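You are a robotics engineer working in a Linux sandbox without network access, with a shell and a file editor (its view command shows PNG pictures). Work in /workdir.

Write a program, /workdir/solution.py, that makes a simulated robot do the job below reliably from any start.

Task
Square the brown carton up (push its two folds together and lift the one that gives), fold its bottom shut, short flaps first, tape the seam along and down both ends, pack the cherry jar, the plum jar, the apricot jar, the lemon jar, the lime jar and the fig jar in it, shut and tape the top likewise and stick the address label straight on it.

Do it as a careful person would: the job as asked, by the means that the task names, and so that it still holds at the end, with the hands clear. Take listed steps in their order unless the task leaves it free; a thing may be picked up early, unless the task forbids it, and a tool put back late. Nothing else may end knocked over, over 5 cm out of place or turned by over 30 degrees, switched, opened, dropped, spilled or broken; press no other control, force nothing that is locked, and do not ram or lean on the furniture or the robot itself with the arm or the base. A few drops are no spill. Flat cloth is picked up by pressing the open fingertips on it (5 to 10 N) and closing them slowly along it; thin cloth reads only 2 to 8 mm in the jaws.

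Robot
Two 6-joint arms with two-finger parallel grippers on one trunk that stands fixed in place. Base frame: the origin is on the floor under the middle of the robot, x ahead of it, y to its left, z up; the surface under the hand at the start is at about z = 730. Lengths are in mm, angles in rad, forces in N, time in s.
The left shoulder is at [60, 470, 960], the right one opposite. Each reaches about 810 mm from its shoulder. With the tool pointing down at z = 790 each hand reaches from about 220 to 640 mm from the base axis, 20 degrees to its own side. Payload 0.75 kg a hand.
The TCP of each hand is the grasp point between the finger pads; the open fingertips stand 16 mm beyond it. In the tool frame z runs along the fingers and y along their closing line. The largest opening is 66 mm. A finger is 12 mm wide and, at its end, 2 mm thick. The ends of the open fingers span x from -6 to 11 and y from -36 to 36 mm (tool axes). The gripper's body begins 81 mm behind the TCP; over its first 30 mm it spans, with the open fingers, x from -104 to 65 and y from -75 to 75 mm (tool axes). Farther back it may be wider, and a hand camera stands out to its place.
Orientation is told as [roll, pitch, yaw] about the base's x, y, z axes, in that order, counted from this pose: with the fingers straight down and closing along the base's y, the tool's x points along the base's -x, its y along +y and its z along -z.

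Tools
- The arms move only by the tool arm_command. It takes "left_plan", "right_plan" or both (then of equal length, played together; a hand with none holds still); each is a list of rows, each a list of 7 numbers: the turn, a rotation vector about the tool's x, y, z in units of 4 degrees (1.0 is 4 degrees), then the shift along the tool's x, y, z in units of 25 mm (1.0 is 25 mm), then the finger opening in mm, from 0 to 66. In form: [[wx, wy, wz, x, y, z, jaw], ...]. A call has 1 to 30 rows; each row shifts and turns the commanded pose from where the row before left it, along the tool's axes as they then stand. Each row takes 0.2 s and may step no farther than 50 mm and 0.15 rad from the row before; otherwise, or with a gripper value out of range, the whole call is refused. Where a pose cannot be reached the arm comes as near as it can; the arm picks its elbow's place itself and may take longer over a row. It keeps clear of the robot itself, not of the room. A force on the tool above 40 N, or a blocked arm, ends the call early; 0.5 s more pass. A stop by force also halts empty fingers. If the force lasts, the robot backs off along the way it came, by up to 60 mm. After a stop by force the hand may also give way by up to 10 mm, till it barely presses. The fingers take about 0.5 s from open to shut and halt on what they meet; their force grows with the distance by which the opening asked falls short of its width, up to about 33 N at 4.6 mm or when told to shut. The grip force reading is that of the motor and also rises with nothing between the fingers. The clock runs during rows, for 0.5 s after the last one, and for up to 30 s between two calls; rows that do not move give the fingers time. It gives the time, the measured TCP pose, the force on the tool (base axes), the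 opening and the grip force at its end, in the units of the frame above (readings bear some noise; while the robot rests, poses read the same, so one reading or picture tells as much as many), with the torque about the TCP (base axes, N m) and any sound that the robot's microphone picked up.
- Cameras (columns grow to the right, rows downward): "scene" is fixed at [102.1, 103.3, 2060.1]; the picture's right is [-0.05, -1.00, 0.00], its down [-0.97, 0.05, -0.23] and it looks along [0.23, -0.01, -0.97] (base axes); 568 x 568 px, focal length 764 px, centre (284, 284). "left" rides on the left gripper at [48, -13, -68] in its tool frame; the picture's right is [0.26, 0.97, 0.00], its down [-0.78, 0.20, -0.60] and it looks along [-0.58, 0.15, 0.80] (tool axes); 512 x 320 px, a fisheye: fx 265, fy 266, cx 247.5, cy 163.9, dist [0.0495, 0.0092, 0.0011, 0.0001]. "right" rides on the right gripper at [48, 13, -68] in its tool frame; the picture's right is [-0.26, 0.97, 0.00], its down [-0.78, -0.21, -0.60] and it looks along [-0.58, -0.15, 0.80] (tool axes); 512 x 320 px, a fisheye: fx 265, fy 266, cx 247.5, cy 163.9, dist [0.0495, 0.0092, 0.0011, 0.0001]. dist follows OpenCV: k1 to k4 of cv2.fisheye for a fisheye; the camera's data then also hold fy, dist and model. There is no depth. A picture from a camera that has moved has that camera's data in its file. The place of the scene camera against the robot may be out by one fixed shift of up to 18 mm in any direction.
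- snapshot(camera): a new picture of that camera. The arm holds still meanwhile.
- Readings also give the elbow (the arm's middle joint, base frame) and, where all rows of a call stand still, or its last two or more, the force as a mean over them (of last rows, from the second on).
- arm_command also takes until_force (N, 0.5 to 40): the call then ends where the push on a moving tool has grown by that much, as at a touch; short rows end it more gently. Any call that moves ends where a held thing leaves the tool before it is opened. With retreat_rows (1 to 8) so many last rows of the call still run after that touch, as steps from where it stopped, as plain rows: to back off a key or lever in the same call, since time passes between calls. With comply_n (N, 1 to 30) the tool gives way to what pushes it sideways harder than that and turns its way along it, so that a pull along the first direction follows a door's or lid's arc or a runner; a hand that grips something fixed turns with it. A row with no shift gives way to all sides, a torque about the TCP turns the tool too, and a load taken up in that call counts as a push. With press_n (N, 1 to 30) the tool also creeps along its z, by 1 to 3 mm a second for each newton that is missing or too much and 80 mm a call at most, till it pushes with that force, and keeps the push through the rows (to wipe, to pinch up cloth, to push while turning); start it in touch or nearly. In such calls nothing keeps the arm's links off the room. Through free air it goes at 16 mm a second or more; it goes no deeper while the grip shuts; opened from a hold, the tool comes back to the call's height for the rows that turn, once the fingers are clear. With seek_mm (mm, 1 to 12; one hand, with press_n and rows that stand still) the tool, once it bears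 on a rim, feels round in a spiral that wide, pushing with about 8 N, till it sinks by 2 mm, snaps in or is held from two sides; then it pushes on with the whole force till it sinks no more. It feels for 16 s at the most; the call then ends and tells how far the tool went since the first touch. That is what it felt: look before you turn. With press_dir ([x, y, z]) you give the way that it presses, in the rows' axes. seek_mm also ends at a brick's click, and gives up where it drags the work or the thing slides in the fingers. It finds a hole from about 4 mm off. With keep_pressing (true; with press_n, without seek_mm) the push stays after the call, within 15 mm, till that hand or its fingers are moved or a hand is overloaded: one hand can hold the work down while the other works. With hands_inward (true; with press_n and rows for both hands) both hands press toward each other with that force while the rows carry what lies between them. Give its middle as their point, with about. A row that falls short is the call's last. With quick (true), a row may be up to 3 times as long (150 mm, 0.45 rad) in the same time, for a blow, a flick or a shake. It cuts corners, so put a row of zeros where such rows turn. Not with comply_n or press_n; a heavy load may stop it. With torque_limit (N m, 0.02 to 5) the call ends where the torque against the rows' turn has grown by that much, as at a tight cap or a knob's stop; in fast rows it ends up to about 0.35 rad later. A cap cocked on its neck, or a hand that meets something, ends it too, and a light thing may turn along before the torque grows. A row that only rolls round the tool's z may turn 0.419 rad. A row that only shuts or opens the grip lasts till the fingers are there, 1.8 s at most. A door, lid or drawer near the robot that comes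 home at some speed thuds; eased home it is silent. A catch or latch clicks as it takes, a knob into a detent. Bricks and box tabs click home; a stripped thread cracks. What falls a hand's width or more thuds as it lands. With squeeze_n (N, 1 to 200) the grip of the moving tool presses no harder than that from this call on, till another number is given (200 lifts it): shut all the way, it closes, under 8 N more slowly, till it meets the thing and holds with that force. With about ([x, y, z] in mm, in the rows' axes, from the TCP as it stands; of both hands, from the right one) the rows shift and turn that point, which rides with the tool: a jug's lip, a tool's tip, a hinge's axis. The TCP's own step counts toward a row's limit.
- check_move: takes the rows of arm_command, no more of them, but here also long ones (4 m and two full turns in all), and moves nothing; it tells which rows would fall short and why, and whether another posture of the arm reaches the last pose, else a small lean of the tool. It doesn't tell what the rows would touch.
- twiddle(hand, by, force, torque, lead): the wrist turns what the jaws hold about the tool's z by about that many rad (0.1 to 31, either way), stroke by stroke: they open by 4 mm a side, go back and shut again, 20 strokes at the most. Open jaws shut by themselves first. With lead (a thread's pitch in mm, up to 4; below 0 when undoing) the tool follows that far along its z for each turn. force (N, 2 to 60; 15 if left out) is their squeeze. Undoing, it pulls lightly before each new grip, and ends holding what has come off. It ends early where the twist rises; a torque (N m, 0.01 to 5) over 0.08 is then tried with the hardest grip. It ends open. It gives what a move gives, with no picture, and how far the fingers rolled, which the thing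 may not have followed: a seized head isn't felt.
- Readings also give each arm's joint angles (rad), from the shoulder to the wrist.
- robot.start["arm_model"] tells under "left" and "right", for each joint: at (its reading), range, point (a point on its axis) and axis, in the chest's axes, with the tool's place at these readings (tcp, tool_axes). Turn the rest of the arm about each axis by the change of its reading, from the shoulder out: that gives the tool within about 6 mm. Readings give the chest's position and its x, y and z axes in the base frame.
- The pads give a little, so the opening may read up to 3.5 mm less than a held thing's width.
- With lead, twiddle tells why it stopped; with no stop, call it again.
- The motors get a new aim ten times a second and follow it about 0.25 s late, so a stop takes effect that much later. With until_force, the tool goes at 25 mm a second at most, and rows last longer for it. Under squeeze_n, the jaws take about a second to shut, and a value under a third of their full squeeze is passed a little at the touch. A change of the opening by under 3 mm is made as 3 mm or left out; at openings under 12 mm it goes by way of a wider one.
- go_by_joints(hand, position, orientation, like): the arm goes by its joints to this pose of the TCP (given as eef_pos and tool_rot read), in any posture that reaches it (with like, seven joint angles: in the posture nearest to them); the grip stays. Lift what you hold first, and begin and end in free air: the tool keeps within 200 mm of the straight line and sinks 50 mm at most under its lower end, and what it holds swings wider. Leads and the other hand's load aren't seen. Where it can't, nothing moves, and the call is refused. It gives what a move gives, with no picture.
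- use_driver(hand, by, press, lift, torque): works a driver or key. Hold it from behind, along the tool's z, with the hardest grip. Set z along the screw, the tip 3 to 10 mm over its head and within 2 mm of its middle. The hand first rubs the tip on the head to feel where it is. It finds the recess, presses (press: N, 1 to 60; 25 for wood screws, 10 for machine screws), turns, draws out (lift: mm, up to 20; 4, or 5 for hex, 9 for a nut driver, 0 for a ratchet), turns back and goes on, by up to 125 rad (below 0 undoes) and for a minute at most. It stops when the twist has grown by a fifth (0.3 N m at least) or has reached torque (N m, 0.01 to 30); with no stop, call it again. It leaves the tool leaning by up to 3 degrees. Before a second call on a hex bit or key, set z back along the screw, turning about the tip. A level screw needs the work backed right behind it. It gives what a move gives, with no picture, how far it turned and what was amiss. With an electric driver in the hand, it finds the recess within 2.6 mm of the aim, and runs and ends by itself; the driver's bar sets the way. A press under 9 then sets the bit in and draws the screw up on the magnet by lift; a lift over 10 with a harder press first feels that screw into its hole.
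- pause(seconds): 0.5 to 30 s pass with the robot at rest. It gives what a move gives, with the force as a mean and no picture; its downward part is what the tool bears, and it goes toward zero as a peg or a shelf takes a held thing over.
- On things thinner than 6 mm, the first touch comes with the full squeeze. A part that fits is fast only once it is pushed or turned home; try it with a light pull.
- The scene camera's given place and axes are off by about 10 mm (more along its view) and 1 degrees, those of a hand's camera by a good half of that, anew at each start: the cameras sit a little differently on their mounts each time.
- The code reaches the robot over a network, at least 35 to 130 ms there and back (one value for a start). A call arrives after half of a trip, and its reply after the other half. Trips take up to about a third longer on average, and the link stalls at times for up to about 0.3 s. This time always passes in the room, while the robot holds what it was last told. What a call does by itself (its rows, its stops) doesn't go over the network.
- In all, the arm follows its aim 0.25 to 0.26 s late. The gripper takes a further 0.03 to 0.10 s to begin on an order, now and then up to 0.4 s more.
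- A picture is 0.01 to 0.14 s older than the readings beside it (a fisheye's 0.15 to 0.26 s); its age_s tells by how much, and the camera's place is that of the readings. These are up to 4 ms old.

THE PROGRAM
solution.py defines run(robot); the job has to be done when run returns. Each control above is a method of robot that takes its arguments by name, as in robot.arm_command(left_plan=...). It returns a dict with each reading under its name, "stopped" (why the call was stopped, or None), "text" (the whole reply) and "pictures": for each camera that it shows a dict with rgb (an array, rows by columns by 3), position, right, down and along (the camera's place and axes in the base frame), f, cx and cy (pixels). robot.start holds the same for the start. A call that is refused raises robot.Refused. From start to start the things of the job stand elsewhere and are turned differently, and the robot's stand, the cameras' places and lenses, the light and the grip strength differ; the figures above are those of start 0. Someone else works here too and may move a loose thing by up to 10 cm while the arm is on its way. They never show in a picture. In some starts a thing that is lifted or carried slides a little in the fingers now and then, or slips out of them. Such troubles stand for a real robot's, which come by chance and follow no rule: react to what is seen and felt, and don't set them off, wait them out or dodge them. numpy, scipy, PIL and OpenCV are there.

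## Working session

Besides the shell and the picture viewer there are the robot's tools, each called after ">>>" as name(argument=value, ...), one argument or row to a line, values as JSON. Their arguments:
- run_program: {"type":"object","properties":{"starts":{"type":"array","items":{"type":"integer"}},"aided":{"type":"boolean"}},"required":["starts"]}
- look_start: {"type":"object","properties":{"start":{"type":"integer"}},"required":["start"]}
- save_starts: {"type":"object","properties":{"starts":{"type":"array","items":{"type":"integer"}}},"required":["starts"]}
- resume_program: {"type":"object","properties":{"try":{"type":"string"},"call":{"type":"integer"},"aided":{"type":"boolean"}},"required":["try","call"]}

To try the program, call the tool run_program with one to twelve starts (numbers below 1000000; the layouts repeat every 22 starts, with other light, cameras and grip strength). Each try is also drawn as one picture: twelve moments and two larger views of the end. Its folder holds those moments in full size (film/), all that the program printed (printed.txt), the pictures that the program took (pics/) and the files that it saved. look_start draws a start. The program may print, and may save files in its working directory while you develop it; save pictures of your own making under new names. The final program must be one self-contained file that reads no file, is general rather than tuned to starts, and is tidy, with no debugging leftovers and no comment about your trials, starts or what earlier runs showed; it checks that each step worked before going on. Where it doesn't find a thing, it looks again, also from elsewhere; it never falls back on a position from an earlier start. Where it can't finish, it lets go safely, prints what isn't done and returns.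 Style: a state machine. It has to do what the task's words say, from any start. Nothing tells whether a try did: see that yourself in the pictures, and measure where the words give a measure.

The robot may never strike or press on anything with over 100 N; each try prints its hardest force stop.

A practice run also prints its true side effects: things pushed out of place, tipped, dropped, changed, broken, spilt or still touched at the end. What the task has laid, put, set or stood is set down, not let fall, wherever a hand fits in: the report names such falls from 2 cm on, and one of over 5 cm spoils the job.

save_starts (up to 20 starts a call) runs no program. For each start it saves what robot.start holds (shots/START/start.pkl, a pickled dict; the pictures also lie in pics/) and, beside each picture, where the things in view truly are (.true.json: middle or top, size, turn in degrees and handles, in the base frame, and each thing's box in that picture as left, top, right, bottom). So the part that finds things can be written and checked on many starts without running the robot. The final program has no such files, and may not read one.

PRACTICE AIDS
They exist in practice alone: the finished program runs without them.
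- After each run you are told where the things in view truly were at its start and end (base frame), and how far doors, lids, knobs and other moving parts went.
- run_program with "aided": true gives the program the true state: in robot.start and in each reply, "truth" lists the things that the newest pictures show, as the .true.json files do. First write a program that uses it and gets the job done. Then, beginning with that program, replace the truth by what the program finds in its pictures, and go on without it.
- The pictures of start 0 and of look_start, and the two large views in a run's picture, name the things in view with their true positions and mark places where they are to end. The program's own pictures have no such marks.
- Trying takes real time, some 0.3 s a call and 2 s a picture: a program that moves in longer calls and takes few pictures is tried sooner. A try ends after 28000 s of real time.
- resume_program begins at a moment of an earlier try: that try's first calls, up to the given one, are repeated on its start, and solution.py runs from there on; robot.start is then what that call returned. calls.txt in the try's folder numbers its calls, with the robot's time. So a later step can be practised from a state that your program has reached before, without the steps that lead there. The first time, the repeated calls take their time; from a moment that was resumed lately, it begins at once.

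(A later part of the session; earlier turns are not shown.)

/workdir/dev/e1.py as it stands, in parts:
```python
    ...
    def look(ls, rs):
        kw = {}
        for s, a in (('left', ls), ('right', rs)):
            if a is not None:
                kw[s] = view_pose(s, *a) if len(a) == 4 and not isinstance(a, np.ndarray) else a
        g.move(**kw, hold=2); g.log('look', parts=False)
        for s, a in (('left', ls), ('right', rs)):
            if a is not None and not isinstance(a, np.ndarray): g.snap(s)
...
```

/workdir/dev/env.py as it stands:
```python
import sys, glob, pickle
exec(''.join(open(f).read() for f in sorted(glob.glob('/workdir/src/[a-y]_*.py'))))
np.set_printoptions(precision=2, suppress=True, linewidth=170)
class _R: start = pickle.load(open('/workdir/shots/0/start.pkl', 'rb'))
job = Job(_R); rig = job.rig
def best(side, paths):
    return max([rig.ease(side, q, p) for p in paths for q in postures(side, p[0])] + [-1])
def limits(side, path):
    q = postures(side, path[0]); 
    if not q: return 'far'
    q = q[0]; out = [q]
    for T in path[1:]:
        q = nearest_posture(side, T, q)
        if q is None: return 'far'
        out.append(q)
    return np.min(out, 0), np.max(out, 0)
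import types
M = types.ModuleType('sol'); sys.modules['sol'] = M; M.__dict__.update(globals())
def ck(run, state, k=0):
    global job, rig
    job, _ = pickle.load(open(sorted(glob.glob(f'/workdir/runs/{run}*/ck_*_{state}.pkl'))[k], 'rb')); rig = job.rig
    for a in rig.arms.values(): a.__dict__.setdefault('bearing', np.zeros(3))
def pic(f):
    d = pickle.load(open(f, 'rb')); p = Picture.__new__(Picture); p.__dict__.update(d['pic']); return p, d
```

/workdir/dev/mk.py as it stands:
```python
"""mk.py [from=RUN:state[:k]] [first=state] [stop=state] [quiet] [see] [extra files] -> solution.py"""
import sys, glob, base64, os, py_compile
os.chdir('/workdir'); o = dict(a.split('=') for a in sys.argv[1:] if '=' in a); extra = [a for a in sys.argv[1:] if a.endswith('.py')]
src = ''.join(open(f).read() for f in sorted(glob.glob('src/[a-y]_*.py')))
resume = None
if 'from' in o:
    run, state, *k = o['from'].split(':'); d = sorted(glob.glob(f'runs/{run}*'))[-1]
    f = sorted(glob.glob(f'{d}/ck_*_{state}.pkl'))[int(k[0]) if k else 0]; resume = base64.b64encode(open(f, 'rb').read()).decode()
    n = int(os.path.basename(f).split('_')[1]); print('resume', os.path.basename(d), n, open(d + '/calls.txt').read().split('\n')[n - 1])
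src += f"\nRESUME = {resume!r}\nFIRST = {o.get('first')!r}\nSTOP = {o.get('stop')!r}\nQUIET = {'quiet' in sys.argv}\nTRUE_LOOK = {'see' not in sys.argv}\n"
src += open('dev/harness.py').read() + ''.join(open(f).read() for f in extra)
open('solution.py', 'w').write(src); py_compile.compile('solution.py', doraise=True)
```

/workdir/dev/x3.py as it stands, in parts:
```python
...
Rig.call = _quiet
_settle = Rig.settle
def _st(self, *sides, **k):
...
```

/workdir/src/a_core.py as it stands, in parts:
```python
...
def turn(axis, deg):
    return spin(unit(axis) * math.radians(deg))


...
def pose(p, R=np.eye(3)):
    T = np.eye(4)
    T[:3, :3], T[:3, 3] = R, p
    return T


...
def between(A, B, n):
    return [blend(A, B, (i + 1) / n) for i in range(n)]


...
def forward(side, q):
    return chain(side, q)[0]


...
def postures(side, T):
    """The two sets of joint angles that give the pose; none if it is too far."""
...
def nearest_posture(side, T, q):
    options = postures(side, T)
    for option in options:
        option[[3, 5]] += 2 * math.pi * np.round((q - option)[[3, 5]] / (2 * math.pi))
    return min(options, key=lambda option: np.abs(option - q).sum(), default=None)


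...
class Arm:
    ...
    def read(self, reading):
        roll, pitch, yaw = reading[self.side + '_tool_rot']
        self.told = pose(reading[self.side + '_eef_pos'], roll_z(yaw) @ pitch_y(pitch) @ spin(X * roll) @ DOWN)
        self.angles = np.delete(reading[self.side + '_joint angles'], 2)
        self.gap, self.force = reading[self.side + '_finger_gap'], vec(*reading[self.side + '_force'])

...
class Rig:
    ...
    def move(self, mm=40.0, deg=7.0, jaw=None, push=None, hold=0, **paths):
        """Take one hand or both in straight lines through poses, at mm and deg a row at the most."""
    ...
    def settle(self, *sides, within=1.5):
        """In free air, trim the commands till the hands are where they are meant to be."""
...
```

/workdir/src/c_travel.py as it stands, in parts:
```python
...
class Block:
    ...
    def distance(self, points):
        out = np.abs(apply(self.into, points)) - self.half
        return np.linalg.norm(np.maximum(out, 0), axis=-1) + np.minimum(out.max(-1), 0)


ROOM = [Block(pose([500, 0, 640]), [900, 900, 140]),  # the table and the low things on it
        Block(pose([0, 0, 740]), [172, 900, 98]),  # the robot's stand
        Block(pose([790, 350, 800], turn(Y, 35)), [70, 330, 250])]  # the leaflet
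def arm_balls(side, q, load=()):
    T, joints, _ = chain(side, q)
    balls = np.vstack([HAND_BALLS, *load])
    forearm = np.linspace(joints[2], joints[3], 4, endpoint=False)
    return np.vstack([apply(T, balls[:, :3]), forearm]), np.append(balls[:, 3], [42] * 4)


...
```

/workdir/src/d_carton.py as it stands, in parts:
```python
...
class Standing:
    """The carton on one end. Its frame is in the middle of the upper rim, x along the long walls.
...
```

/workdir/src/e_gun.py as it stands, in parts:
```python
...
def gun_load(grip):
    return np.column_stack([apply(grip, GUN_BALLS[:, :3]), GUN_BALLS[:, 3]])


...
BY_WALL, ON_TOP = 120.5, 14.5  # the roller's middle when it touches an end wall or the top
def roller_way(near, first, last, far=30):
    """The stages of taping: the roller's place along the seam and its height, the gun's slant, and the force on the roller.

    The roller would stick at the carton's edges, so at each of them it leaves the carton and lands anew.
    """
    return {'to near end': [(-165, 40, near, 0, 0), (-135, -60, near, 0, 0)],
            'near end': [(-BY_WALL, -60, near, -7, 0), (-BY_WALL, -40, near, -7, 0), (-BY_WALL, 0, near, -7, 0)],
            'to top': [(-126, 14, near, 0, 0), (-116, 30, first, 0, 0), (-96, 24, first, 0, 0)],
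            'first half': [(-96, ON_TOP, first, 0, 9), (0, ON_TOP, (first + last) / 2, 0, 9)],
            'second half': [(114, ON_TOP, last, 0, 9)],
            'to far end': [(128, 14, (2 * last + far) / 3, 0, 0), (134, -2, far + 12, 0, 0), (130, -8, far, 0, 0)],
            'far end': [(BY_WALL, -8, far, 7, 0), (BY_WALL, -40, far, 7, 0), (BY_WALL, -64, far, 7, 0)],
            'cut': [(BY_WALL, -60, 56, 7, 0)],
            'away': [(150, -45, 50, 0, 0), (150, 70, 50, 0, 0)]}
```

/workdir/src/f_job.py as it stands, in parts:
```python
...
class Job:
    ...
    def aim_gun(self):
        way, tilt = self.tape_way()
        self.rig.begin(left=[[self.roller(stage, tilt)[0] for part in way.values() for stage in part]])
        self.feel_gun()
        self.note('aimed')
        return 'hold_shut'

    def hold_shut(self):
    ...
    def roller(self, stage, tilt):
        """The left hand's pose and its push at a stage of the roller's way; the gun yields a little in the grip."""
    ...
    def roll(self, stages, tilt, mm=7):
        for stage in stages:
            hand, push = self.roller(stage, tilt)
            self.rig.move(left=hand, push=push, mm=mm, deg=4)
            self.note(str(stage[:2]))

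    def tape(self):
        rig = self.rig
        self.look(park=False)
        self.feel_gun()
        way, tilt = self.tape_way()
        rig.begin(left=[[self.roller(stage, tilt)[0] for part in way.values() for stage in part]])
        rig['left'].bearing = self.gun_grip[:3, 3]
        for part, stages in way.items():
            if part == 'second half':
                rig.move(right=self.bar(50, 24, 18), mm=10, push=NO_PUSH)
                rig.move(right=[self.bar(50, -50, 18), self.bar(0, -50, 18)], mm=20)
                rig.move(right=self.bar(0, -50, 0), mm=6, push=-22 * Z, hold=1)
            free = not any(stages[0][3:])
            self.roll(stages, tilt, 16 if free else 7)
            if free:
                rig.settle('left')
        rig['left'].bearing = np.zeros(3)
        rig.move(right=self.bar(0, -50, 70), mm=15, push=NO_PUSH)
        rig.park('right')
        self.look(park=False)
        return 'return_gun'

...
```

>>> resume_program(
  try="059_start0",
  call=187,
  aided=true,
)

```text
start 0: the program ran to its end; ended at 396 s after 33 calls; force stops 1, the hardest at 40 N; side effects: pc gun is still touched; pc carton right is still touched; picture: runs/068_start0/film.png
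truly, at the start (base frame, mm): cherry jar middle [352.0, -91.0, 753.0], turned 42.0 degrees; brown carton inside top [357.0, 255.0, 808.0], turned -90.0 degrees; plum jar middle [296.0, -181.0, 753.0], turned 144.0 degrees; apricot jar middle [512.0, -121.0, 753.0], turned -179.0 degrees; lemon jar middle [577.0, 97.0, 753.0], turned -28.0 degrees; lime jar middle [504.0, -38.0, 753.0], turned -81.0 degrees; fig jar middle [438.0, -191.0, 753.0], turned 176.0 degrees; address label middle [624.0, -114.0, 805.0], turned -76.0 degrees; brown carton back wall middle [406.0, 105.0, 741.0], turned to 178.0 degrees (shut 90.0, open 0.0); brown carton back bottom flap middle [312.0, 105.0, 741.0], turned to 0.0 degrees (shut 90.0, open 0.0); brown carton right wall middle [406.0, 75.0, 734.0], turned to 2.0 degrees (shut 90.0, open 0.0); brown carton right bottom flap middle [316.0, 75.0, 734.0], turned to -0.0 degrees (shut 90.0, open 0.0); brown carton back top flap middle [500.0, 105.0, 741.0], turned to 0.0 degrees (shut 90.0, open 0.0); brown carton left wall middle [407.0, 285.0, 738.0], turned to 2.0 degrees (shut 90.0, open 0.0); brown carton front bottom flap middle [313.0, 255.0, 732.0], turned to 0.0 degrees (shut 90.0, open 0.0); brown carton left bottom flap middle [317.0, 285.0, 738.0], turned to 0.0 degrees (shut 90.0, open 0.0)
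truly, at the end (base frame, mm): brown carton middle [608.0, 275.0, 892.0], turned -168.0 degrees; cherry jar middle [281.0, -117.0, 753.0], turned 42.0 degrees; brown carton inside top [660.0, 206.0, 923.0], turned -168.0 degrees; plum jar middle [296.0, -181.0, 753.0], turned 144.0 degrees; apricot jar middle [512.0, -121.0, 753.0], turned -179.0 degrees; lime jar middle [504.0, -38.0, 753.0], turned -81.0 degrees; fig jar middle [438.0, -191.0, 753.0], turned 176.0 degrees; address label middle [624.0, -114.0, 805.0], turned -76.0 degrees; red tape gun middle [557.0, 133.0, 1033.0], turned -146.0 degrees; brown carton right bottom flap middle [618.0, 196.0, 978.0], turned to 89.7 degrees (shut 90.0, open 0.0); brown carton right wall middle [555.0, 184.0, 974.0], turned to 88.7 degrees (shut 90.0, open 0.0); brown carton back bottom flap middle [672.0, 169.0, 930.0], turned to 87.1 degrees (shut 90.0, open 0.0); brown carton front bottom flap middle [657.0, 245.0, 928.0], turned to 90.0 degrees (shut 90.0, open 0.0); brown carton right top flap middle [488.0, 172.0, 916.0], turned to 1.6 degrees (shut 90.0, open 0.0); brown carton back top flap middle [565.0, 111.0, 832.0], turned to 0.8 degrees (shut 90.0, open 0.0); brown carton front top flap middle [537.0, 260.0, 832.0], turned to 1.6 degrees (shut 90.0, open 0.0)
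truly, parts that move: brown carton back wall turns from 90 (shut) to 0 (open) degrees: 178 at the start, 90.2 to 178 on the way, 91.3 at the end; brown carton back bottom flap turns from 90 (shut) to 0 (open) degrees: 0 at the start, 0 to 87.3 on the way, 87.1 at the end; brown carton right wall turns from 90 (shut) to 0 (open) degrees: 2 at the start, 2 to 89.1 on the way, 88.7 at the end; brown carton right bottom flap turns from 90 (shut) to 0 (open) degrees: -0 at the start, -0 to 90 on the way, 89.7 at the end; brown carton back top flap turns from 90 (shut) to 0 (open) degrees: 0 at the start, 0 to 0.8 on the way, 0.8 at the end; brown carton left wall turns from 90 (shut) to 0 (open) degrees: 2 at the start, 2 to 89.8 on the way, 89.8 at the end; brown carton front bottom flap turns from 90 (shut) to 0 (open) degrees: 0 at the start, 0 to 90.3 on the way, 90 at the end; brown carton left bottom flap turns from 90 (shut) to 0 (open) degrees: 0 at the start, 0 to 90 on the way, 89.7 at the end
tape @187
  [349] look S[358,48,27,0,90,90,90,87] t[0.0,0.0,916.93]
  grip [176, 36, 45] [0, -17, 2]
   settled [ 0.   -0.02  0.   -0.03 -0.    0.01] [-0.    0.   -0.    0.01  0.   -0.01] [1, 1, 0] cmd-told [ 0.   -0.04 -0.01 -0.03 -0.    0.02]
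   [-165,40,97] -> [-163,2,39] h97 ax[0,4] rigid[-163,1,41] g21.6
   [-135,-60,97] -> [-137,3,-61] h97 ax[0,4] rigid[-137,2,-59] g21.6
   settled [-0.   -0.01 -0.   -0.04  0.01  0.03] [-0.  0. -0. -0.  0.  0.] [1, 0, 0] cmd-told [-0.   -0.   -0.01 -0.04  0.01  0.03]
   [-120,-60,97] -> [-120,0,-66] h97 ax[0,4] rigid[-113,0,-62] g22.0
   [-120,-40,97] -> [-121,-1,-49] h96 ax[0,4] rigid[-109,0,-43] g22.4 rip
   [-120,0,97] -> [-120,-1,-9] h96 ax[-1,4] rigid[-107,0,-2] g22.4 rip
   [-126,14,97] -> [-121,-11,8] h97 ax[0,1] rigid[-120,0,12] g21.6
   [-116,30,92] -> [-112,-9,22] h92 ax[-1,1] rigid[-110,2,26] g21.6
   [-96,24,92] -> [-92,-10,18] h92 ax[0,1] rigid[-90,1,22] g21.6
   settled [ 0.   -0.01 -0.01 -0.03 -0.    0.03] [ 0.    0.   -0.   -0.01 -0.    0.02] [-1, -1, 0] cmd-told [ 0.01 -0.04 -0.02 -0.02  0.    0.02]
   [-96,14,92] -> [-117,-10,4] h88 ax[0,1] rigid[-115,4,8] g21.6 rip
   [0,14,86] -> [-114,8,9] h57 ax[2,8] rigid[-49,5,0] g27.6 rip
   [114,14,80] -> [-133,-69,-22] h78 ax[-14,0] rigid[107,11,-9] g21.6
   [128,14,63] -> [-130,-72,-5] h63 ax[-18,0] rigid[122,8,6] g21.6
   [134,-2,42] -> [-155,-77,-14] h43 ax[-20,1] rigid[126,6,-5] g21.6
   [130,-8,30] -> [163,162,181] h145 ax[21,-1] rigid[132,2,2] g21.6
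  note: ['stopped in row 1 (left hand): the force on the tool passed its limit at 40 N (the readings are from after the stop); the commanded pose is now the mea']
TROUBLE a move was cut short: stopped in row 1 (left hand): the force on the tool passed its limit at 40 N (the readings are from after the stop); the commanded pose is now the measured one [1336, 1507, 453, 427]
  [396] at L e[-1,0,1] 0d F[-3,1,3] g22 R e[-4,-9,-47] 5d F[-2,-1,0] g30 L[609,276,-169,89] t[-0.77,-0.01,-0.64] roller[162,167,187] h147 ax[22,-2]
```

```bash
cd /workdir; cat > dev/x5.py <<'E'

def _probe(self):
    g = self.rig; self.look(park=False); self.feel_gun(); g['left'].bearing = self.gun_grip[:3, 3]
    for tilt in (4, 0):
        self.roll([(-116, 40, 92, 0, 0), (-82, 24, 92, 0, 0)], tilt, 16); g.settle('left')
        self.roll([(-82, 14.5, 92, 0, f) for f in (0, 3, 6, 9, 12)], tilt)
        print(g.F['left'])
        self.roll([(-82, 30, 92, 0, 0)], tilt)
    return 'end'
Job.probe = _probe
E
python3 dev/mk.py from=059:tape first=probe dev/x3.py dev/x5.py
```

```text
resume 059_start0 187 187 349.5 s snapshot
```

>>> resume_program(
  try="059_start0",
  call=187,
  aided=true,
)

```text
start 0: the program ran to its end; ended at 373 s after 25 calls; force stops 0; side effects: pc carton front bottom is still touched; pc gun is still touched; pc carton back bottom is still touched; picture: runs/069_start0/film.png
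truly, at the start (base frame, mm): cherry jar middle [352.0, -91.0, 753.0], turned 42.0 degrees; brown carton inside top [357.0, 255.0, 808.0], turned -90.0 degrees; plum jar middle [296.0, -181.0, 753.0], turned 144.0 degrees; apricot jar middle [512.0, -121.0, 753.0], turned -179.0 degrees; lemon jar middle [577.0, 97.0, 753.0], turned -28.0 degrees; lime jar middle [504.0, -38.0, 753.0], turned -81.0 degrees; fig jar middle [438.0, -191.0, 753.0], turned 176.0 degrees; address label middle [624.0, -114.0, 805.0], turned -76.0 degrees; brown carton back wall middle [406.0, 105.0, 741.0], turned to 178.0 degrees (shut 90.0, open 0.0); brown carton back bottom flap middle [312.0, 105.0, 741.0], turned to 0.0 degrees (shut 90.0, open 0.0); brown carton right wall middle [406.0, 75.0, 734.0], turned to 2.0 degrees (shut 90.0, open 0.0); brown carton right bottom flap middle [316.0, 75.0, 734.0], turned to -0.0 degrees (shut 90.0, open 0.0); brown carton back top flap middle [500.0, 105.0, 741.0], turned to 0.0 degrees (shut 90.0, open 0.0); brown carton left wall middle [407.0, 285.0, 738.0], turned to 2.0 degrees (shut 90.0, open 0.0); brown carton front bottom flap middle [313.0, 255.0, 732.0], turned to 0.0 degrees (shut 90.0, open 0.0); brown carton left bottom flap middle [317.0, 285.0, 738.0], turned to 0.0 degrees (shut 90.0, open 0.0)
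truly, at the end (base frame, mm): brown carton middle [318.0, 119.0, 861.0], turned -152.0 degrees; cherry jar middle [281.0, -117.0, 753.0], turned 42.0 degrees; brown carton inside top [353.0, 51.0, 911.0], turned -152.0 degrees; plum jar middle [296.0, -181.0, 753.0], turned 144.0 degrees; apricot jar middle [512.0, -121.0, 753.0], turned -179.0 degrees; lemon jar middle [577.0, 97.0, 753.0], turned -28.0 degrees; lime jar middle [504.0, -38.0, 753.0], turned -81.0 degrees; fig jar middle [438.0, -191.0, 753.0], turned 176.0 degrees; address label middle [624.0, -114.0, 805.0], turned -76.0 degrees; brown carton left bottom flap middle [414.0, 82.0, 910.0], turned to 94.2 degrees (shut 90.0, open 0.0); brown carton front bottom flap middle [335.0, 85.0, 917.0], turned to 90.6 degrees (shut 90.0, open 0.0); brown carton back bottom flap middle [371.0, 16.0, 918.0], turned to 88.0 degrees (shut 90.0, open 0.0); red tape gun middle [239.0, -19.0, 1081.0], turned 36.0 degrees; brown carton left wall middle [448.0, 100.0, 861.0], turned to 89.8 degrees (shut 90.0, open 0.0); brown carton front top flap middle [319.0, 116.0, 768.0], turned to 3.5 degrees (shut 90.0, open 0.0); brown carton right top flap middle [258.0, 1.0, 771.0], turned to -0.0 degrees (shut 90.0, open 0.0)
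truly, parts that move: brown carton back wall turns from 90 (shut) to 0 (open) degrees: 178 at the start, 90.2 to 178 on the way, 90.2 at the end; brown carton back bottom flap turns from 90 (shut) to 0 (open) degrees: 0 at the start, 0 to 90.6 on the way, 88 at the end; brown carton right wall turns from 90 (shut) to 0 (open) degrees: 2 at the start, 2 to 2 on the way, 2 at the end; brown carton right bottom flap turns from 90 (shut) to 0 (open) degrees: -0 at the start, -0 to 94.1 on the way, 94.1 at the end; brown carton back top flap turns from 90 (shut) to 0 (open) degrees: 0 at the start, 0 to 0 on the way, 0 at the end; brown carton left wall turns from 90 (shut) to 0 (open) degrees: 2 at the start, 2 to 89.8 on the way, 89.8 at the end; brown carton front bottom flap turns from 90 (shut) to 0 (open) degrees: 0 at the start, 0 to 90.6 on the way, 90.6 at the end; brown carton left bottom flap turns from 90 (shut) to 0 (open) degrees: 0 at the start, 0 to 94.2 on the way, 94.2 at the end
probe @187
  [349] look S[358,48,27,0,90,90,90,87] t[0.0,0.0,916.93]
  grip [176, 36, 45] [0, -17, 2]
   [-116,40,92] -> [-117,-3,46] h92 ax[0,3] rigid[-116,-4,48] g21.6
   [-82,24,92] -> [-82,-5,28] h91 ax[0,3] rigid[-82,-4,29] g21.6
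   settled [ 0.01 -0.01  0.    0.02  0.01 -0.02] [ 0.01  0.   -0.   -0.05 -0.    0.04] [-3, -2, -1] cmd-told [ 0.    0.   -0.01  0.06  0.   -0.06]
   [-82,14,92] -> [-85,-4,17] h93 ax[1,3] rigid[-85,-3,18] g21.6
   [-82,14,92] -> [-83,-3,15] h93 ax[1,4] rigid[-85,-2,15] g21.6 rip
   [-82,14,92] -> [-84,-5,15] h93 ax[1,4] rigid[-86,-3,15] g22.0
   [-82,14,92] -> [-85,-5,14] h93 ax[1,4] rigid[-86,-3,15] g21.6
   [-82,14,92] -> [-85,-5,14] h93 ax[1,4] rigid[-87,-4,14] g21.6
[-3.0, 0.6, 10.9]
   [-82,30,92] -> [-83,-3,27] h93 ax[0,5] rigid[-84,0,27] g21.6
   [-116,40,92] -> [-117,-2,36] h93 ax[0,1] rigid[-119,0,36] g21.6
   [-82,24,92] -> [-81,-5,22] h93 ax[0,1] rigid[-84,-1,21] g21.6
   settled [ 0.   -0.01  0.01  0.02  0.01 -0.02] [-0.    0.    0.   -0.02  0.01  0.02] [1, 1, -1] cmd-told [ 0.    0.    0.01  0.04  0.01 -0.04]
   [-82,14,92] -> [-76,-5,18] h93 ax[0,0] rigid[-80,-2,17] g21.6
   [-82,14,92] -> [-76,-4,14] h93 ax[0,1] rigid[-79,0,14] g21.6
   [-82,14,92] -> [-77,-5,14] h93 ax[0,0] rigid[-79,-1,14] g21.6
   [-82,14,92] -> [-77,-4,14] h93 ax[1,1] rigid[-80,-1,13] g22.0
   [-82,14,92] -> [-77,-4,14] h93 ax[1,1] rigid[-80,0,13] g22.0
[-1.4, 2.7, 11.1]
   [-82,30,92] -> [-74,-8,26] h94 ax[0,0] rigid[-79,-1,25] g22.0
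```

```bash
cd /workdir; python3 - <<'E'
s=open('src/e_gun.py').read()
a=s.index("    return {'to near end'")
s=s[:a]+'''    return {'to near end': [(-165, 40, near, 0, 0), (-130, -60, near, 0, 0)],
            'near end': [(-BY_WALL, -60, near, -6, 0), (-BY_WALL, -40, near, -6, 0), (-BY_WALL, 0, near, -6, 0)],
            'to top': [(-126, 14, near, 0, 0), (-116, 30, first, 0, 0), (-95, 24, first, 0, 0)],
            'first half': [(-95, ON_TOP, first, 0, 1), (-93, ON_TOP, first, 0, 6), (-70, ON_TOP, first, 0, 8),
                           (0, ON_TOP, (first + last) / 2, 0, 8)],
            'second half': [(112, ON_TOP, last, 0, 8)],
            'to far end': [(128, 14, (2 * last + far) / 3, 0, 0), (134, -2, far + 12, 0, 0), (130, -7, far, 0, 0)],
            'far end': [(BY_WALL, -7, far, 7, 0), (BY_WALL, -40, far, 7, 0), (BY_WALL, -62, far, 7, 0)],
            'cut': [(BY_WALL, -60, 56, 7, 0)],
            'away': [(150, -45, 50, 0, 0), (150, 70, 50, 0, 0)]}
'''
open('src/e_gun.py','w').write(s)
s=open('src/f_job.py').read()
s=s.replace("            self.rig.move(left=hand, push=push, mm=mm, deg=4)\n","            self.rig.move(left=between(self.rig['left'].aimed, hand, 4), push=push, mm=mm, deg=4)\n")
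s=s.replace("            free = not any(stages[0][3:])","            free = not any(stages[-1][3:])")
open('src/f_job.py','w').write(s)
s=open('dev/x3.py').read()
s=s[:s.index("_settle = ")].replace("g.move(left=hand, push","g.move(left=between(g['left'].aimed, hand, 4), push")
open('dev/x3.py','w').write(s)
open('dev/x5.py','w').write('''
def _twice(self):
    self.tape(); self.aim_gun(); self.hold_shut(); self.tape(); return 'return_gun'
Job.twice = _twice
''')
E
python3 dev/mk.py from=059:tape first=twice dev/x3.py dev/x5.py
```

```text
resume 059_start0 187 187 349.5 s snapshot
```

>>> resume_program(
  try="059_start0",
  call=187,
  aided=true,
)

```text
start 0: the program ran to its end; ended at 536 s after 113 calls; force stops 0; side effects: none; picture: runs/070_start0/film.png
truly, at the start (base frame, mm): cherry jar middle [352.0, -91.0, 753.0], turned 42.0 degrees; brown carton inside top [357.0, 255.0, 808.0], turned -90.0 degrees; plum jar middle [296.0, -181.0, 753.0], turned 144.0 degrees; apricot jar middle [512.0, -121.0, 753.0], turned -179.0 degrees; lemon jar middle [577.0, 97.0, 753.0], turned -28.0 degrees; lime jar middle [504.0, -38.0, 753.0], turned -81.0 degrees; fig jar middle [438.0, -191.0, 753.0], turned 176.0 degrees; address label middle [624.0, -114.0, 805.0], turned -76.0 degrees; brown carton back wall middle [406.0, 105.0, 741.0], turned to 178.0 degrees (shut 90.0, open 0.0); brown carton back bottom flap middle [312.0, 105.0, 741.0], turned to 0.0 degrees (shut 90.0, open 0.0); brown carton right wall middle [406.0, 75.0, 734.0], turned to 2.0 degrees (shut 90.0, open 0.0); brown carton right bottom flap middle [316.0, 75.0, 734.0], turned to -0.0 degrees (shut 90.0, open 0.0); brown carton back top flap middle [500.0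, 105.0, 741.0], turned to 0.0 degrees (shut 90.0, open 0.0); brown carton left wall middle [407.0, 285.0, 738.0], turned to 2.0 degrees (shut 90.0, open 0.0); brown carton front bottom flap middle [313.0, 255.0, 732.0], turned to 0.0 degrees (shut 90.0, open 0.0); brown carton left bottom flap middle [317.0, 285.0, 738.0], turned to 0.0 degrees (shut 90.0, open 0.0)
truly, at the end (base frame, mm): brown carton middle [319.0, 116.0, 861.0], turned -152.0 degrees; cherry jar middle [281.0, -117.0, 753.0], turned 42.0 degrees; brown carton inside top [354.0, 48.0, 911.0], turned -152.0 degrees; plum jar middle [296.0, -181.0, 753.0], turned 144.0 degrees; apricot jar middle [512.0, -121.0, 753.0], turned -179.0 degrees; lemon jar middle [577.0, 97.0, 753.0], turned -28.0 degrees; lime jar middle [504.0, -38.0, 753.0], turned -81.0 degrees; fig jar middle [438.0, -191.0, 753.0], turned 176.0 degrees; address label middle [624.0, -114.0, 805.0], turned -76.0 degrees; brown carton front bottom flap middle [336.0, 83.0, 917.0], turned to 90.3 degrees (shut 90.0, open 0.0); growing cup middle [295.0, -335.0, 752.0], turned -90.0 degrees; chives name plate middle [280.0, -435.0, 754.0], turned -90.0 degrees; growing cup middle [385.0, -335.0, 752.0], turned -90.0 degrees; brown carton left bottom flap middle [415.0, 80.0, 913.0], turned to 90.0 degrees (shut 90.0, open 0.0); thyme name plate middle [280.0, -510.0, 754.0], turned -90.0 degrees; brown carton right bottom flap middle [293.0, 16.0, 913.0], turned to 90.0 degrees (shut 90.0, open 0.0)
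truly, parts that move: brown carton back wall turns from 90 (shut) to 0 (open) degrees: 178 at the start, 90.2 to 178 on the way, 90.2 at the end; brown carton back bottom flap turns from 90 (shut) to 0 (open) degrees: 0 at the start, 0 to 90.3 on the way, 90.3 at the end; brown carton right wall turns from 90 (shut) to 0 (open) degrees: 2 at the start, 2 to 89.8 on the way, 89.8 at the end; brown carton right bottom flap turns from 90 (shut) to 0 (open) degrees: -0 at the start, -0 to 91.9 on the way, 90 at the end; brown carton back top flap turns from 90 (shut) to 0 (open) degrees: 0 at the start, 0 to 0 on the way, 0 at the end; brown carton left wall turns from 90 (shut) to 0 (open) degrees: 2 at the start, 2 to 89.8 on the way, 89.8 at the end; brown carton front bottom flap turns from 90 (shut) to 0 (open) degrees: 0 at the start, 0 to 90.5 on the way, 90.3 at the end; brown carton left bottom flap turns from 90 (shut) to 0 (open) degrees: 0 at the start, 0 to 91.9 on the way, 90 at the end
2,-15,-66] h34 ax[-2,1] rigid[114,-2,-50] g22.4
   [120,-60,56] -> [127,-17,-56] h58 ax[-2,0] rigid[110,-5,-42] g23.2
   [150,-45,50] -> [168,-13,-50] h56 ax[-2,0] rigid[151,0,-35] g23.2
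   [150,70,50] -> [166,-9,59] h56 ax[-2,1] rigid[150,2,73] g23.2
  [423] look S[357,52,28,0,90,90,90,90] t[0.0,-0.0,916.86]
  grip [153, 35, 112] [0, -40, 1]
  [434] aimed L e[-1,-1,2] 1d F[1,7,-4] g22 S[355,51,28,0,90,90,90,90] t[-0.0,0.0,916.84] roller[-166,-72,38] h97 ax[2,-19]
  [446] held L e[-2,-3,3] 1d F[0,3,-5] g22 R e[3,-1,-2] 0d F[-8,-8,23] g30 S[356,51,28,0,90,90,90,90] t[0.0,0.0,916.93] roller[-167,-72,40] h97 ax[2,-19]
  [446] look S[356,51,28,0,90,90,90,90] t[-0.0,0.0,917.0]
  grip [154, 36, 110] [0, -40, 1]
   [-165,40,97] -> [-165,-2,39] h97 ax[0,-4] rigid[-164,-2,40] g21.6
   [-130,-60,97] -> [-130,-6,-59] h97 ax[0,-5] rigid[-131,-3,-58] g21.6
   [-120,-60,97] -> [-119,-6,-59] h97 ax[0,-5] rigid[-112,-3,-55] g22.0
   [-120,-40,97] -> [-118,-6,-41] h97 ax[0,-5] rigid[-110,-3,-37] g22.0 rip
   [-120,0,97] -> [-118,-5,-1] h97 ax[0,-5] rigid[-110,-1,3] g22.0 rip
   [-126,14,97] -> [-123,-5,13] h96 ax[0,-5] rigid[-120,-1,15] g22.0
   [-116,30,92] -> [-117,-5,29] h91 ax[0,-5] rigid[-113,-1,32] g21.6
   [-95,24,92] -> [-96,-4,22] h91 ax[0,-5] rigid[-92,1,24] g21.6
   [-95,14,92] -> [-100,-5,15] h91 ax[1,-5] rigid[-97,-3,17] g21.6 rip
   [-93,14,92] -> [-97,-7,14] h92 ax[0,-5] rigid[-96,-4,16] g21.6
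   [-70,14,92] -> [-76,-2,15] h91 ax[0,-4] rigid[-76,-2,16] g21.6 rip
   [0,14,86] -> [-1,-4,15] h86 ax[0,-4] rigid[-4,-3,15] g21.6 rip,rip
   [112,14,80] -> [123,7,-8] h81 ax[1,-1] rigid[119,7,-7] g21.6 rip,rip,rip
   [128,14,63] -> [137,-2,0] h65 ax[0,-4] rigid[134,4,6] g21.6
   [134,-2,42] -> [136,1,-20] h43 ax[0,-4] rigid[137,5,-15] g21.6
   [130,-7,30] -> [130,-2,-27] h31 ax[0,-4] rigid[131,3,-22] g21.6
   [120,-7,30] -> [123,2,-22] h33 ax[1,-3] rigid[113,-2,-4] g22.4 rip
   [120,-40,30] -> [122,6,-48] h34 ax[3,-3] rigid[111,-3,-28] g22.8 rip
   [120,-62,30] -> [123,6,-71] h34 ax[3,-3] rigid[111,-3,-50] g22.8
   [120,-60,56] -> [131,7,-58] h59 ax[1,-2] rigid[108,-6,-43] g22.8
   [150,-45,50] -> [169,10,-52] h57 ax[2,-1] rigid[149,-2,-37] g22.8 snap
   [150,70,50] -> [169,15,63] h57 ax[3,-1] rigid[149,2,79] g22.8
  [516] look S[357,52,28,0,90,90,90,90] t[0.0,-0.0,916.82]
return_gun @293
  [527] down L e[3,-3,2] 1d F[0,0,4] g22 S[354,52,27,0,90,90,90,90] t[0.0,-0.01,917.11] roller[387,265,-161] h177 ax[3,57]
  [535] look S[356,52,28,0,90,90,90,90] t[0.0,0.0,916.96]
```

```bash
cd /workdir; head -27 runs/070_start0/printed.txt
```

```text
twice @187
  [349] look S[358,48,27,0,90,90,90,87] t[0.0,0.0,916.93]
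  grip [176, 36, 45] [0, -17, 2]
   [-165,40,97] -> [-167,4,36] h97 ax[0,5] rigid[-166,4,37] g21.6
   [-130,-60,97] -> [-132,0,-62] h97 ax[0,4] rigid[-133,1,-61] g21.6
   [-120,-60,97] -> [-120,1,-63] h98 ax[0,4] rigid[-116,1,-60] g22.0
   [-120,-40,97] -> [-119,-1,-44] h98 ax[0,4] rigid[-114,1,-40] g22.0 rip
   [-120,0,97] -> [-118,-1,-4] h98 ax[0,4] rigid[-114,0,-1] g22.0 rip
   [-126,14,97] -> [-123,-4,9] h98 ax[0,2] rigid[-122,4,12] g21.6
   [-116,30,92] -> [-114,-5,26] h92 ax[0,2] rigid[-113,2,29] g21.6
   [-95,24,92] -> [-95,-6,19] h92 ax[0,2] rigid[-93,2,22] g21.6
   [-95,14,92] -> [-95,-11,17] h92 ax[0,1] rigid[-93,-2,20] g21.6
   [-93,14,92] -> [-96,-11,15] h91 ax[0,1] rigid[-95,-1,18] g21.6 rip
   [-70,14,92] -> [-74,-12,14] h91 ax[0,1] rigid[-73,-1,17] g21.6 rip
   [0,14,86] -> [-38,-16,14] h80 ax[1,1] rigid[-34,-5,16] g22.0 rip,rip
   [112,14,80] -> [121,-15,0] h81 ax[0,1] rigid[120,0,3] g21.6 snap
   [128,14,63] -> [135,-18,13] h65 ax[-1,-1] rigid[133,-3,15] g21.6
   [134,-2,42] -> [139,-24,-13] h45 ax[-4,-2] rigid[140,-2,-7] g21.6
   [130,-7,30] -> [133,-25,-19] h32 ax[-5,-1] rigid[136,-2,-14] g21.6
   [120,-7,30] -> [121,-16,-17] h33 ax[-3,1] rigid[116,1,-2] g22.4
   [120,-40,30] -> [122,-14,-44] h34 ax[-2,1] rigid[114,-2,-29] g22.4
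   [120,-62,30] -> [122,-15,-66] h34 ax[-2,1] rigid[114,-2,-50] g22.4
   [120,-60,56] -> [127,-17,-56] h58 ax[-2,0] rigid[110,-5,-42] g23.2
   [150,-45,50] -> [168,-13,-50] h56 ax[-2,0] rigid[151,0,-35] g23.2
   [150,70,50] -> [166,-9,59] h56 ax[-2,1] rigid[150,2,73] g23.2
  [423] look S[357,52,28,0,90,90,90,90] t[0.0,-0.0,916.86]
  grip [153, 35, 112] [0, -40, 1]
```

```bash
cd /workdir
cat > dev/s8.py <<'E'
exec(open('/workdir/dev/env.py').read())
def grip(droop): return pose([0,0,-4],turn(Y,-droop)@turn(X,180))@pose([182,-32,0])
for rim,places in ((917,[(345,60,27),(365,60,27),(365,40,27),(365,60,15),(385,40,20),(365,60,38)]),(845,[(378,0,33),(378,20,33),(395,20,25),(378,30,45),(395,0,40),(410,30,30)])):
  for place in places:
    job.carton=Standing(*place,0,90,90,90,90,rim=rim); out=[]
    for sl in ((97,92,80),(93,75,62)):
      for droop in (30,36,42):
        job.gun_grip=grip(droop); rig.loads['left']=gun_load(job.gun_grip)
        path=[job.roller(s,0)[0] for p in roller_way(*sl).values() for s in p]
        out.append(f"{best('left',[path]):.2f}")
    print(place,*out)
for place,rim in (((345,60,27),917),((378,0,33),845)):
    job.carton=Standing(*place,0,90,90,90,90,rim=rim); job.gun_grip=grip(38); rig.loads['left']=gun_load(job.gun_grip)
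    path=[job.roller(s,0)[0] for p in roller_way(97,92,80).values() for s in p]; q=postures('left',path[0])[0]
    for T in path[::2]:
        for P in between(forward('left',q),T,10): q=nearest_posture('left',P,q)
        pts,r=arm_balls('left',q,rig.loads['left']); print(q,[round(np.min(b.distance(pts)-r)) for b in ROOM[1:]])
E
timeout 500 python3 dev/s8.py
```

```text
(345, 60, 27) 0.31 0.31 0.31 0.33 0.33 0.32
(365, 60, 27) 0.35 0.30 -1.00 0.35 0.30 -1.00
(365, 40, 27) 0.35 0.28 -1.00 0.35 0.28 -1.00
(365, 60, 15) -1.00 -1.00 -1.00 -1.00 -1.00 -1.00
(385, 40, 20) -1.00 -1.00 -1.00 -1.00 -1.00 -1.00
(365, 60, 38) 0.35 0.35 0.35 0.35 0.35 0.35
(378, 0, 33) 0.11 0.11 0.11 0.18 0.18 0.18
(378, 20, 33) 0.11 0.11 0.11 0.18 0.18 0.18
(395, 20, 25) -0.06 -1.00 -1.00 -0.06 -1.00 -1.00
(378, 30, 45) 0.17 0.31 0.31 0.10 0.35 0.35
(395, 0, 40) 0.27 0.35 0.31 0.22 0.35 0.31
(410, 30, 30) 0.12 -1.00 -1.00 0.12 -1.00 -1.00
[ 1.55  0.06  1.52 -0.6   0.82  0.64] [94, 478]
[ 1.46  0.07  1.85 -0.84  0.52  0.87] [32, 383]
[ 1.46  0.02  1.7  -0.65  0.66  0.64] [80, 417]
[ 1.36 -0.03  1.64 -0.37  0.67  0.43] [101, 436]
[ 1.3  -0.04  1.71 -0.32  0.6   0.37] [100, 411]
[ 1.23 -0.05  1.72 -0.21  0.58  0.23] [113, 394]
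[ 0.57  0.12  1.5   0.71  0.86 -0.74] [252, 260]
[ 0.23  0.65  0.99  1.15  1.39 -0.61] [274, 202]
[ 0.19  0.8   0.91  1.29  1.48 -0.51] [259, 164]
[ 0.19  0.85  1.    1.3   1.44 -0.65] [250, 133]
[ 0.25  0.6   1.13  1.1   1.27 -0.78] [280, 197]
[ 1.49  0.4   1.28 -0.69  0.77  0.77] [50, 415]
[ 1.41  0.43  1.57 -1.    0.51  1.08] [8, 323]
[ 1.41  0.36  1.47 -0.79  0.62  0.83] [57, 353]
[ 1.34  0.29  1.46 -0.54  0.59  0.66] [76, 371]
[ 1.29  0.28  1.53 -0.54  0.51  0.64] [84, 346]
[ 1.23  0.26  1.56 -0.45  0.47  0.54] [99, 328]
[ 0.66  0.3   1.5   0.69  0.6  -0.68] [242, 197]
[ 0.29  0.75  1.05  1.2   1.17 -0.7 ] [284, 153]
[ 0.25  0.91  0.95  1.34  1.28 -0.62] [259, 115]
[ 0.25  0.99  0.97  1.38  1.26 -0.73] [245, 84]
[ 0.32  0.72  1.16  1.17  1.05 -0.85] [287, 136]
```

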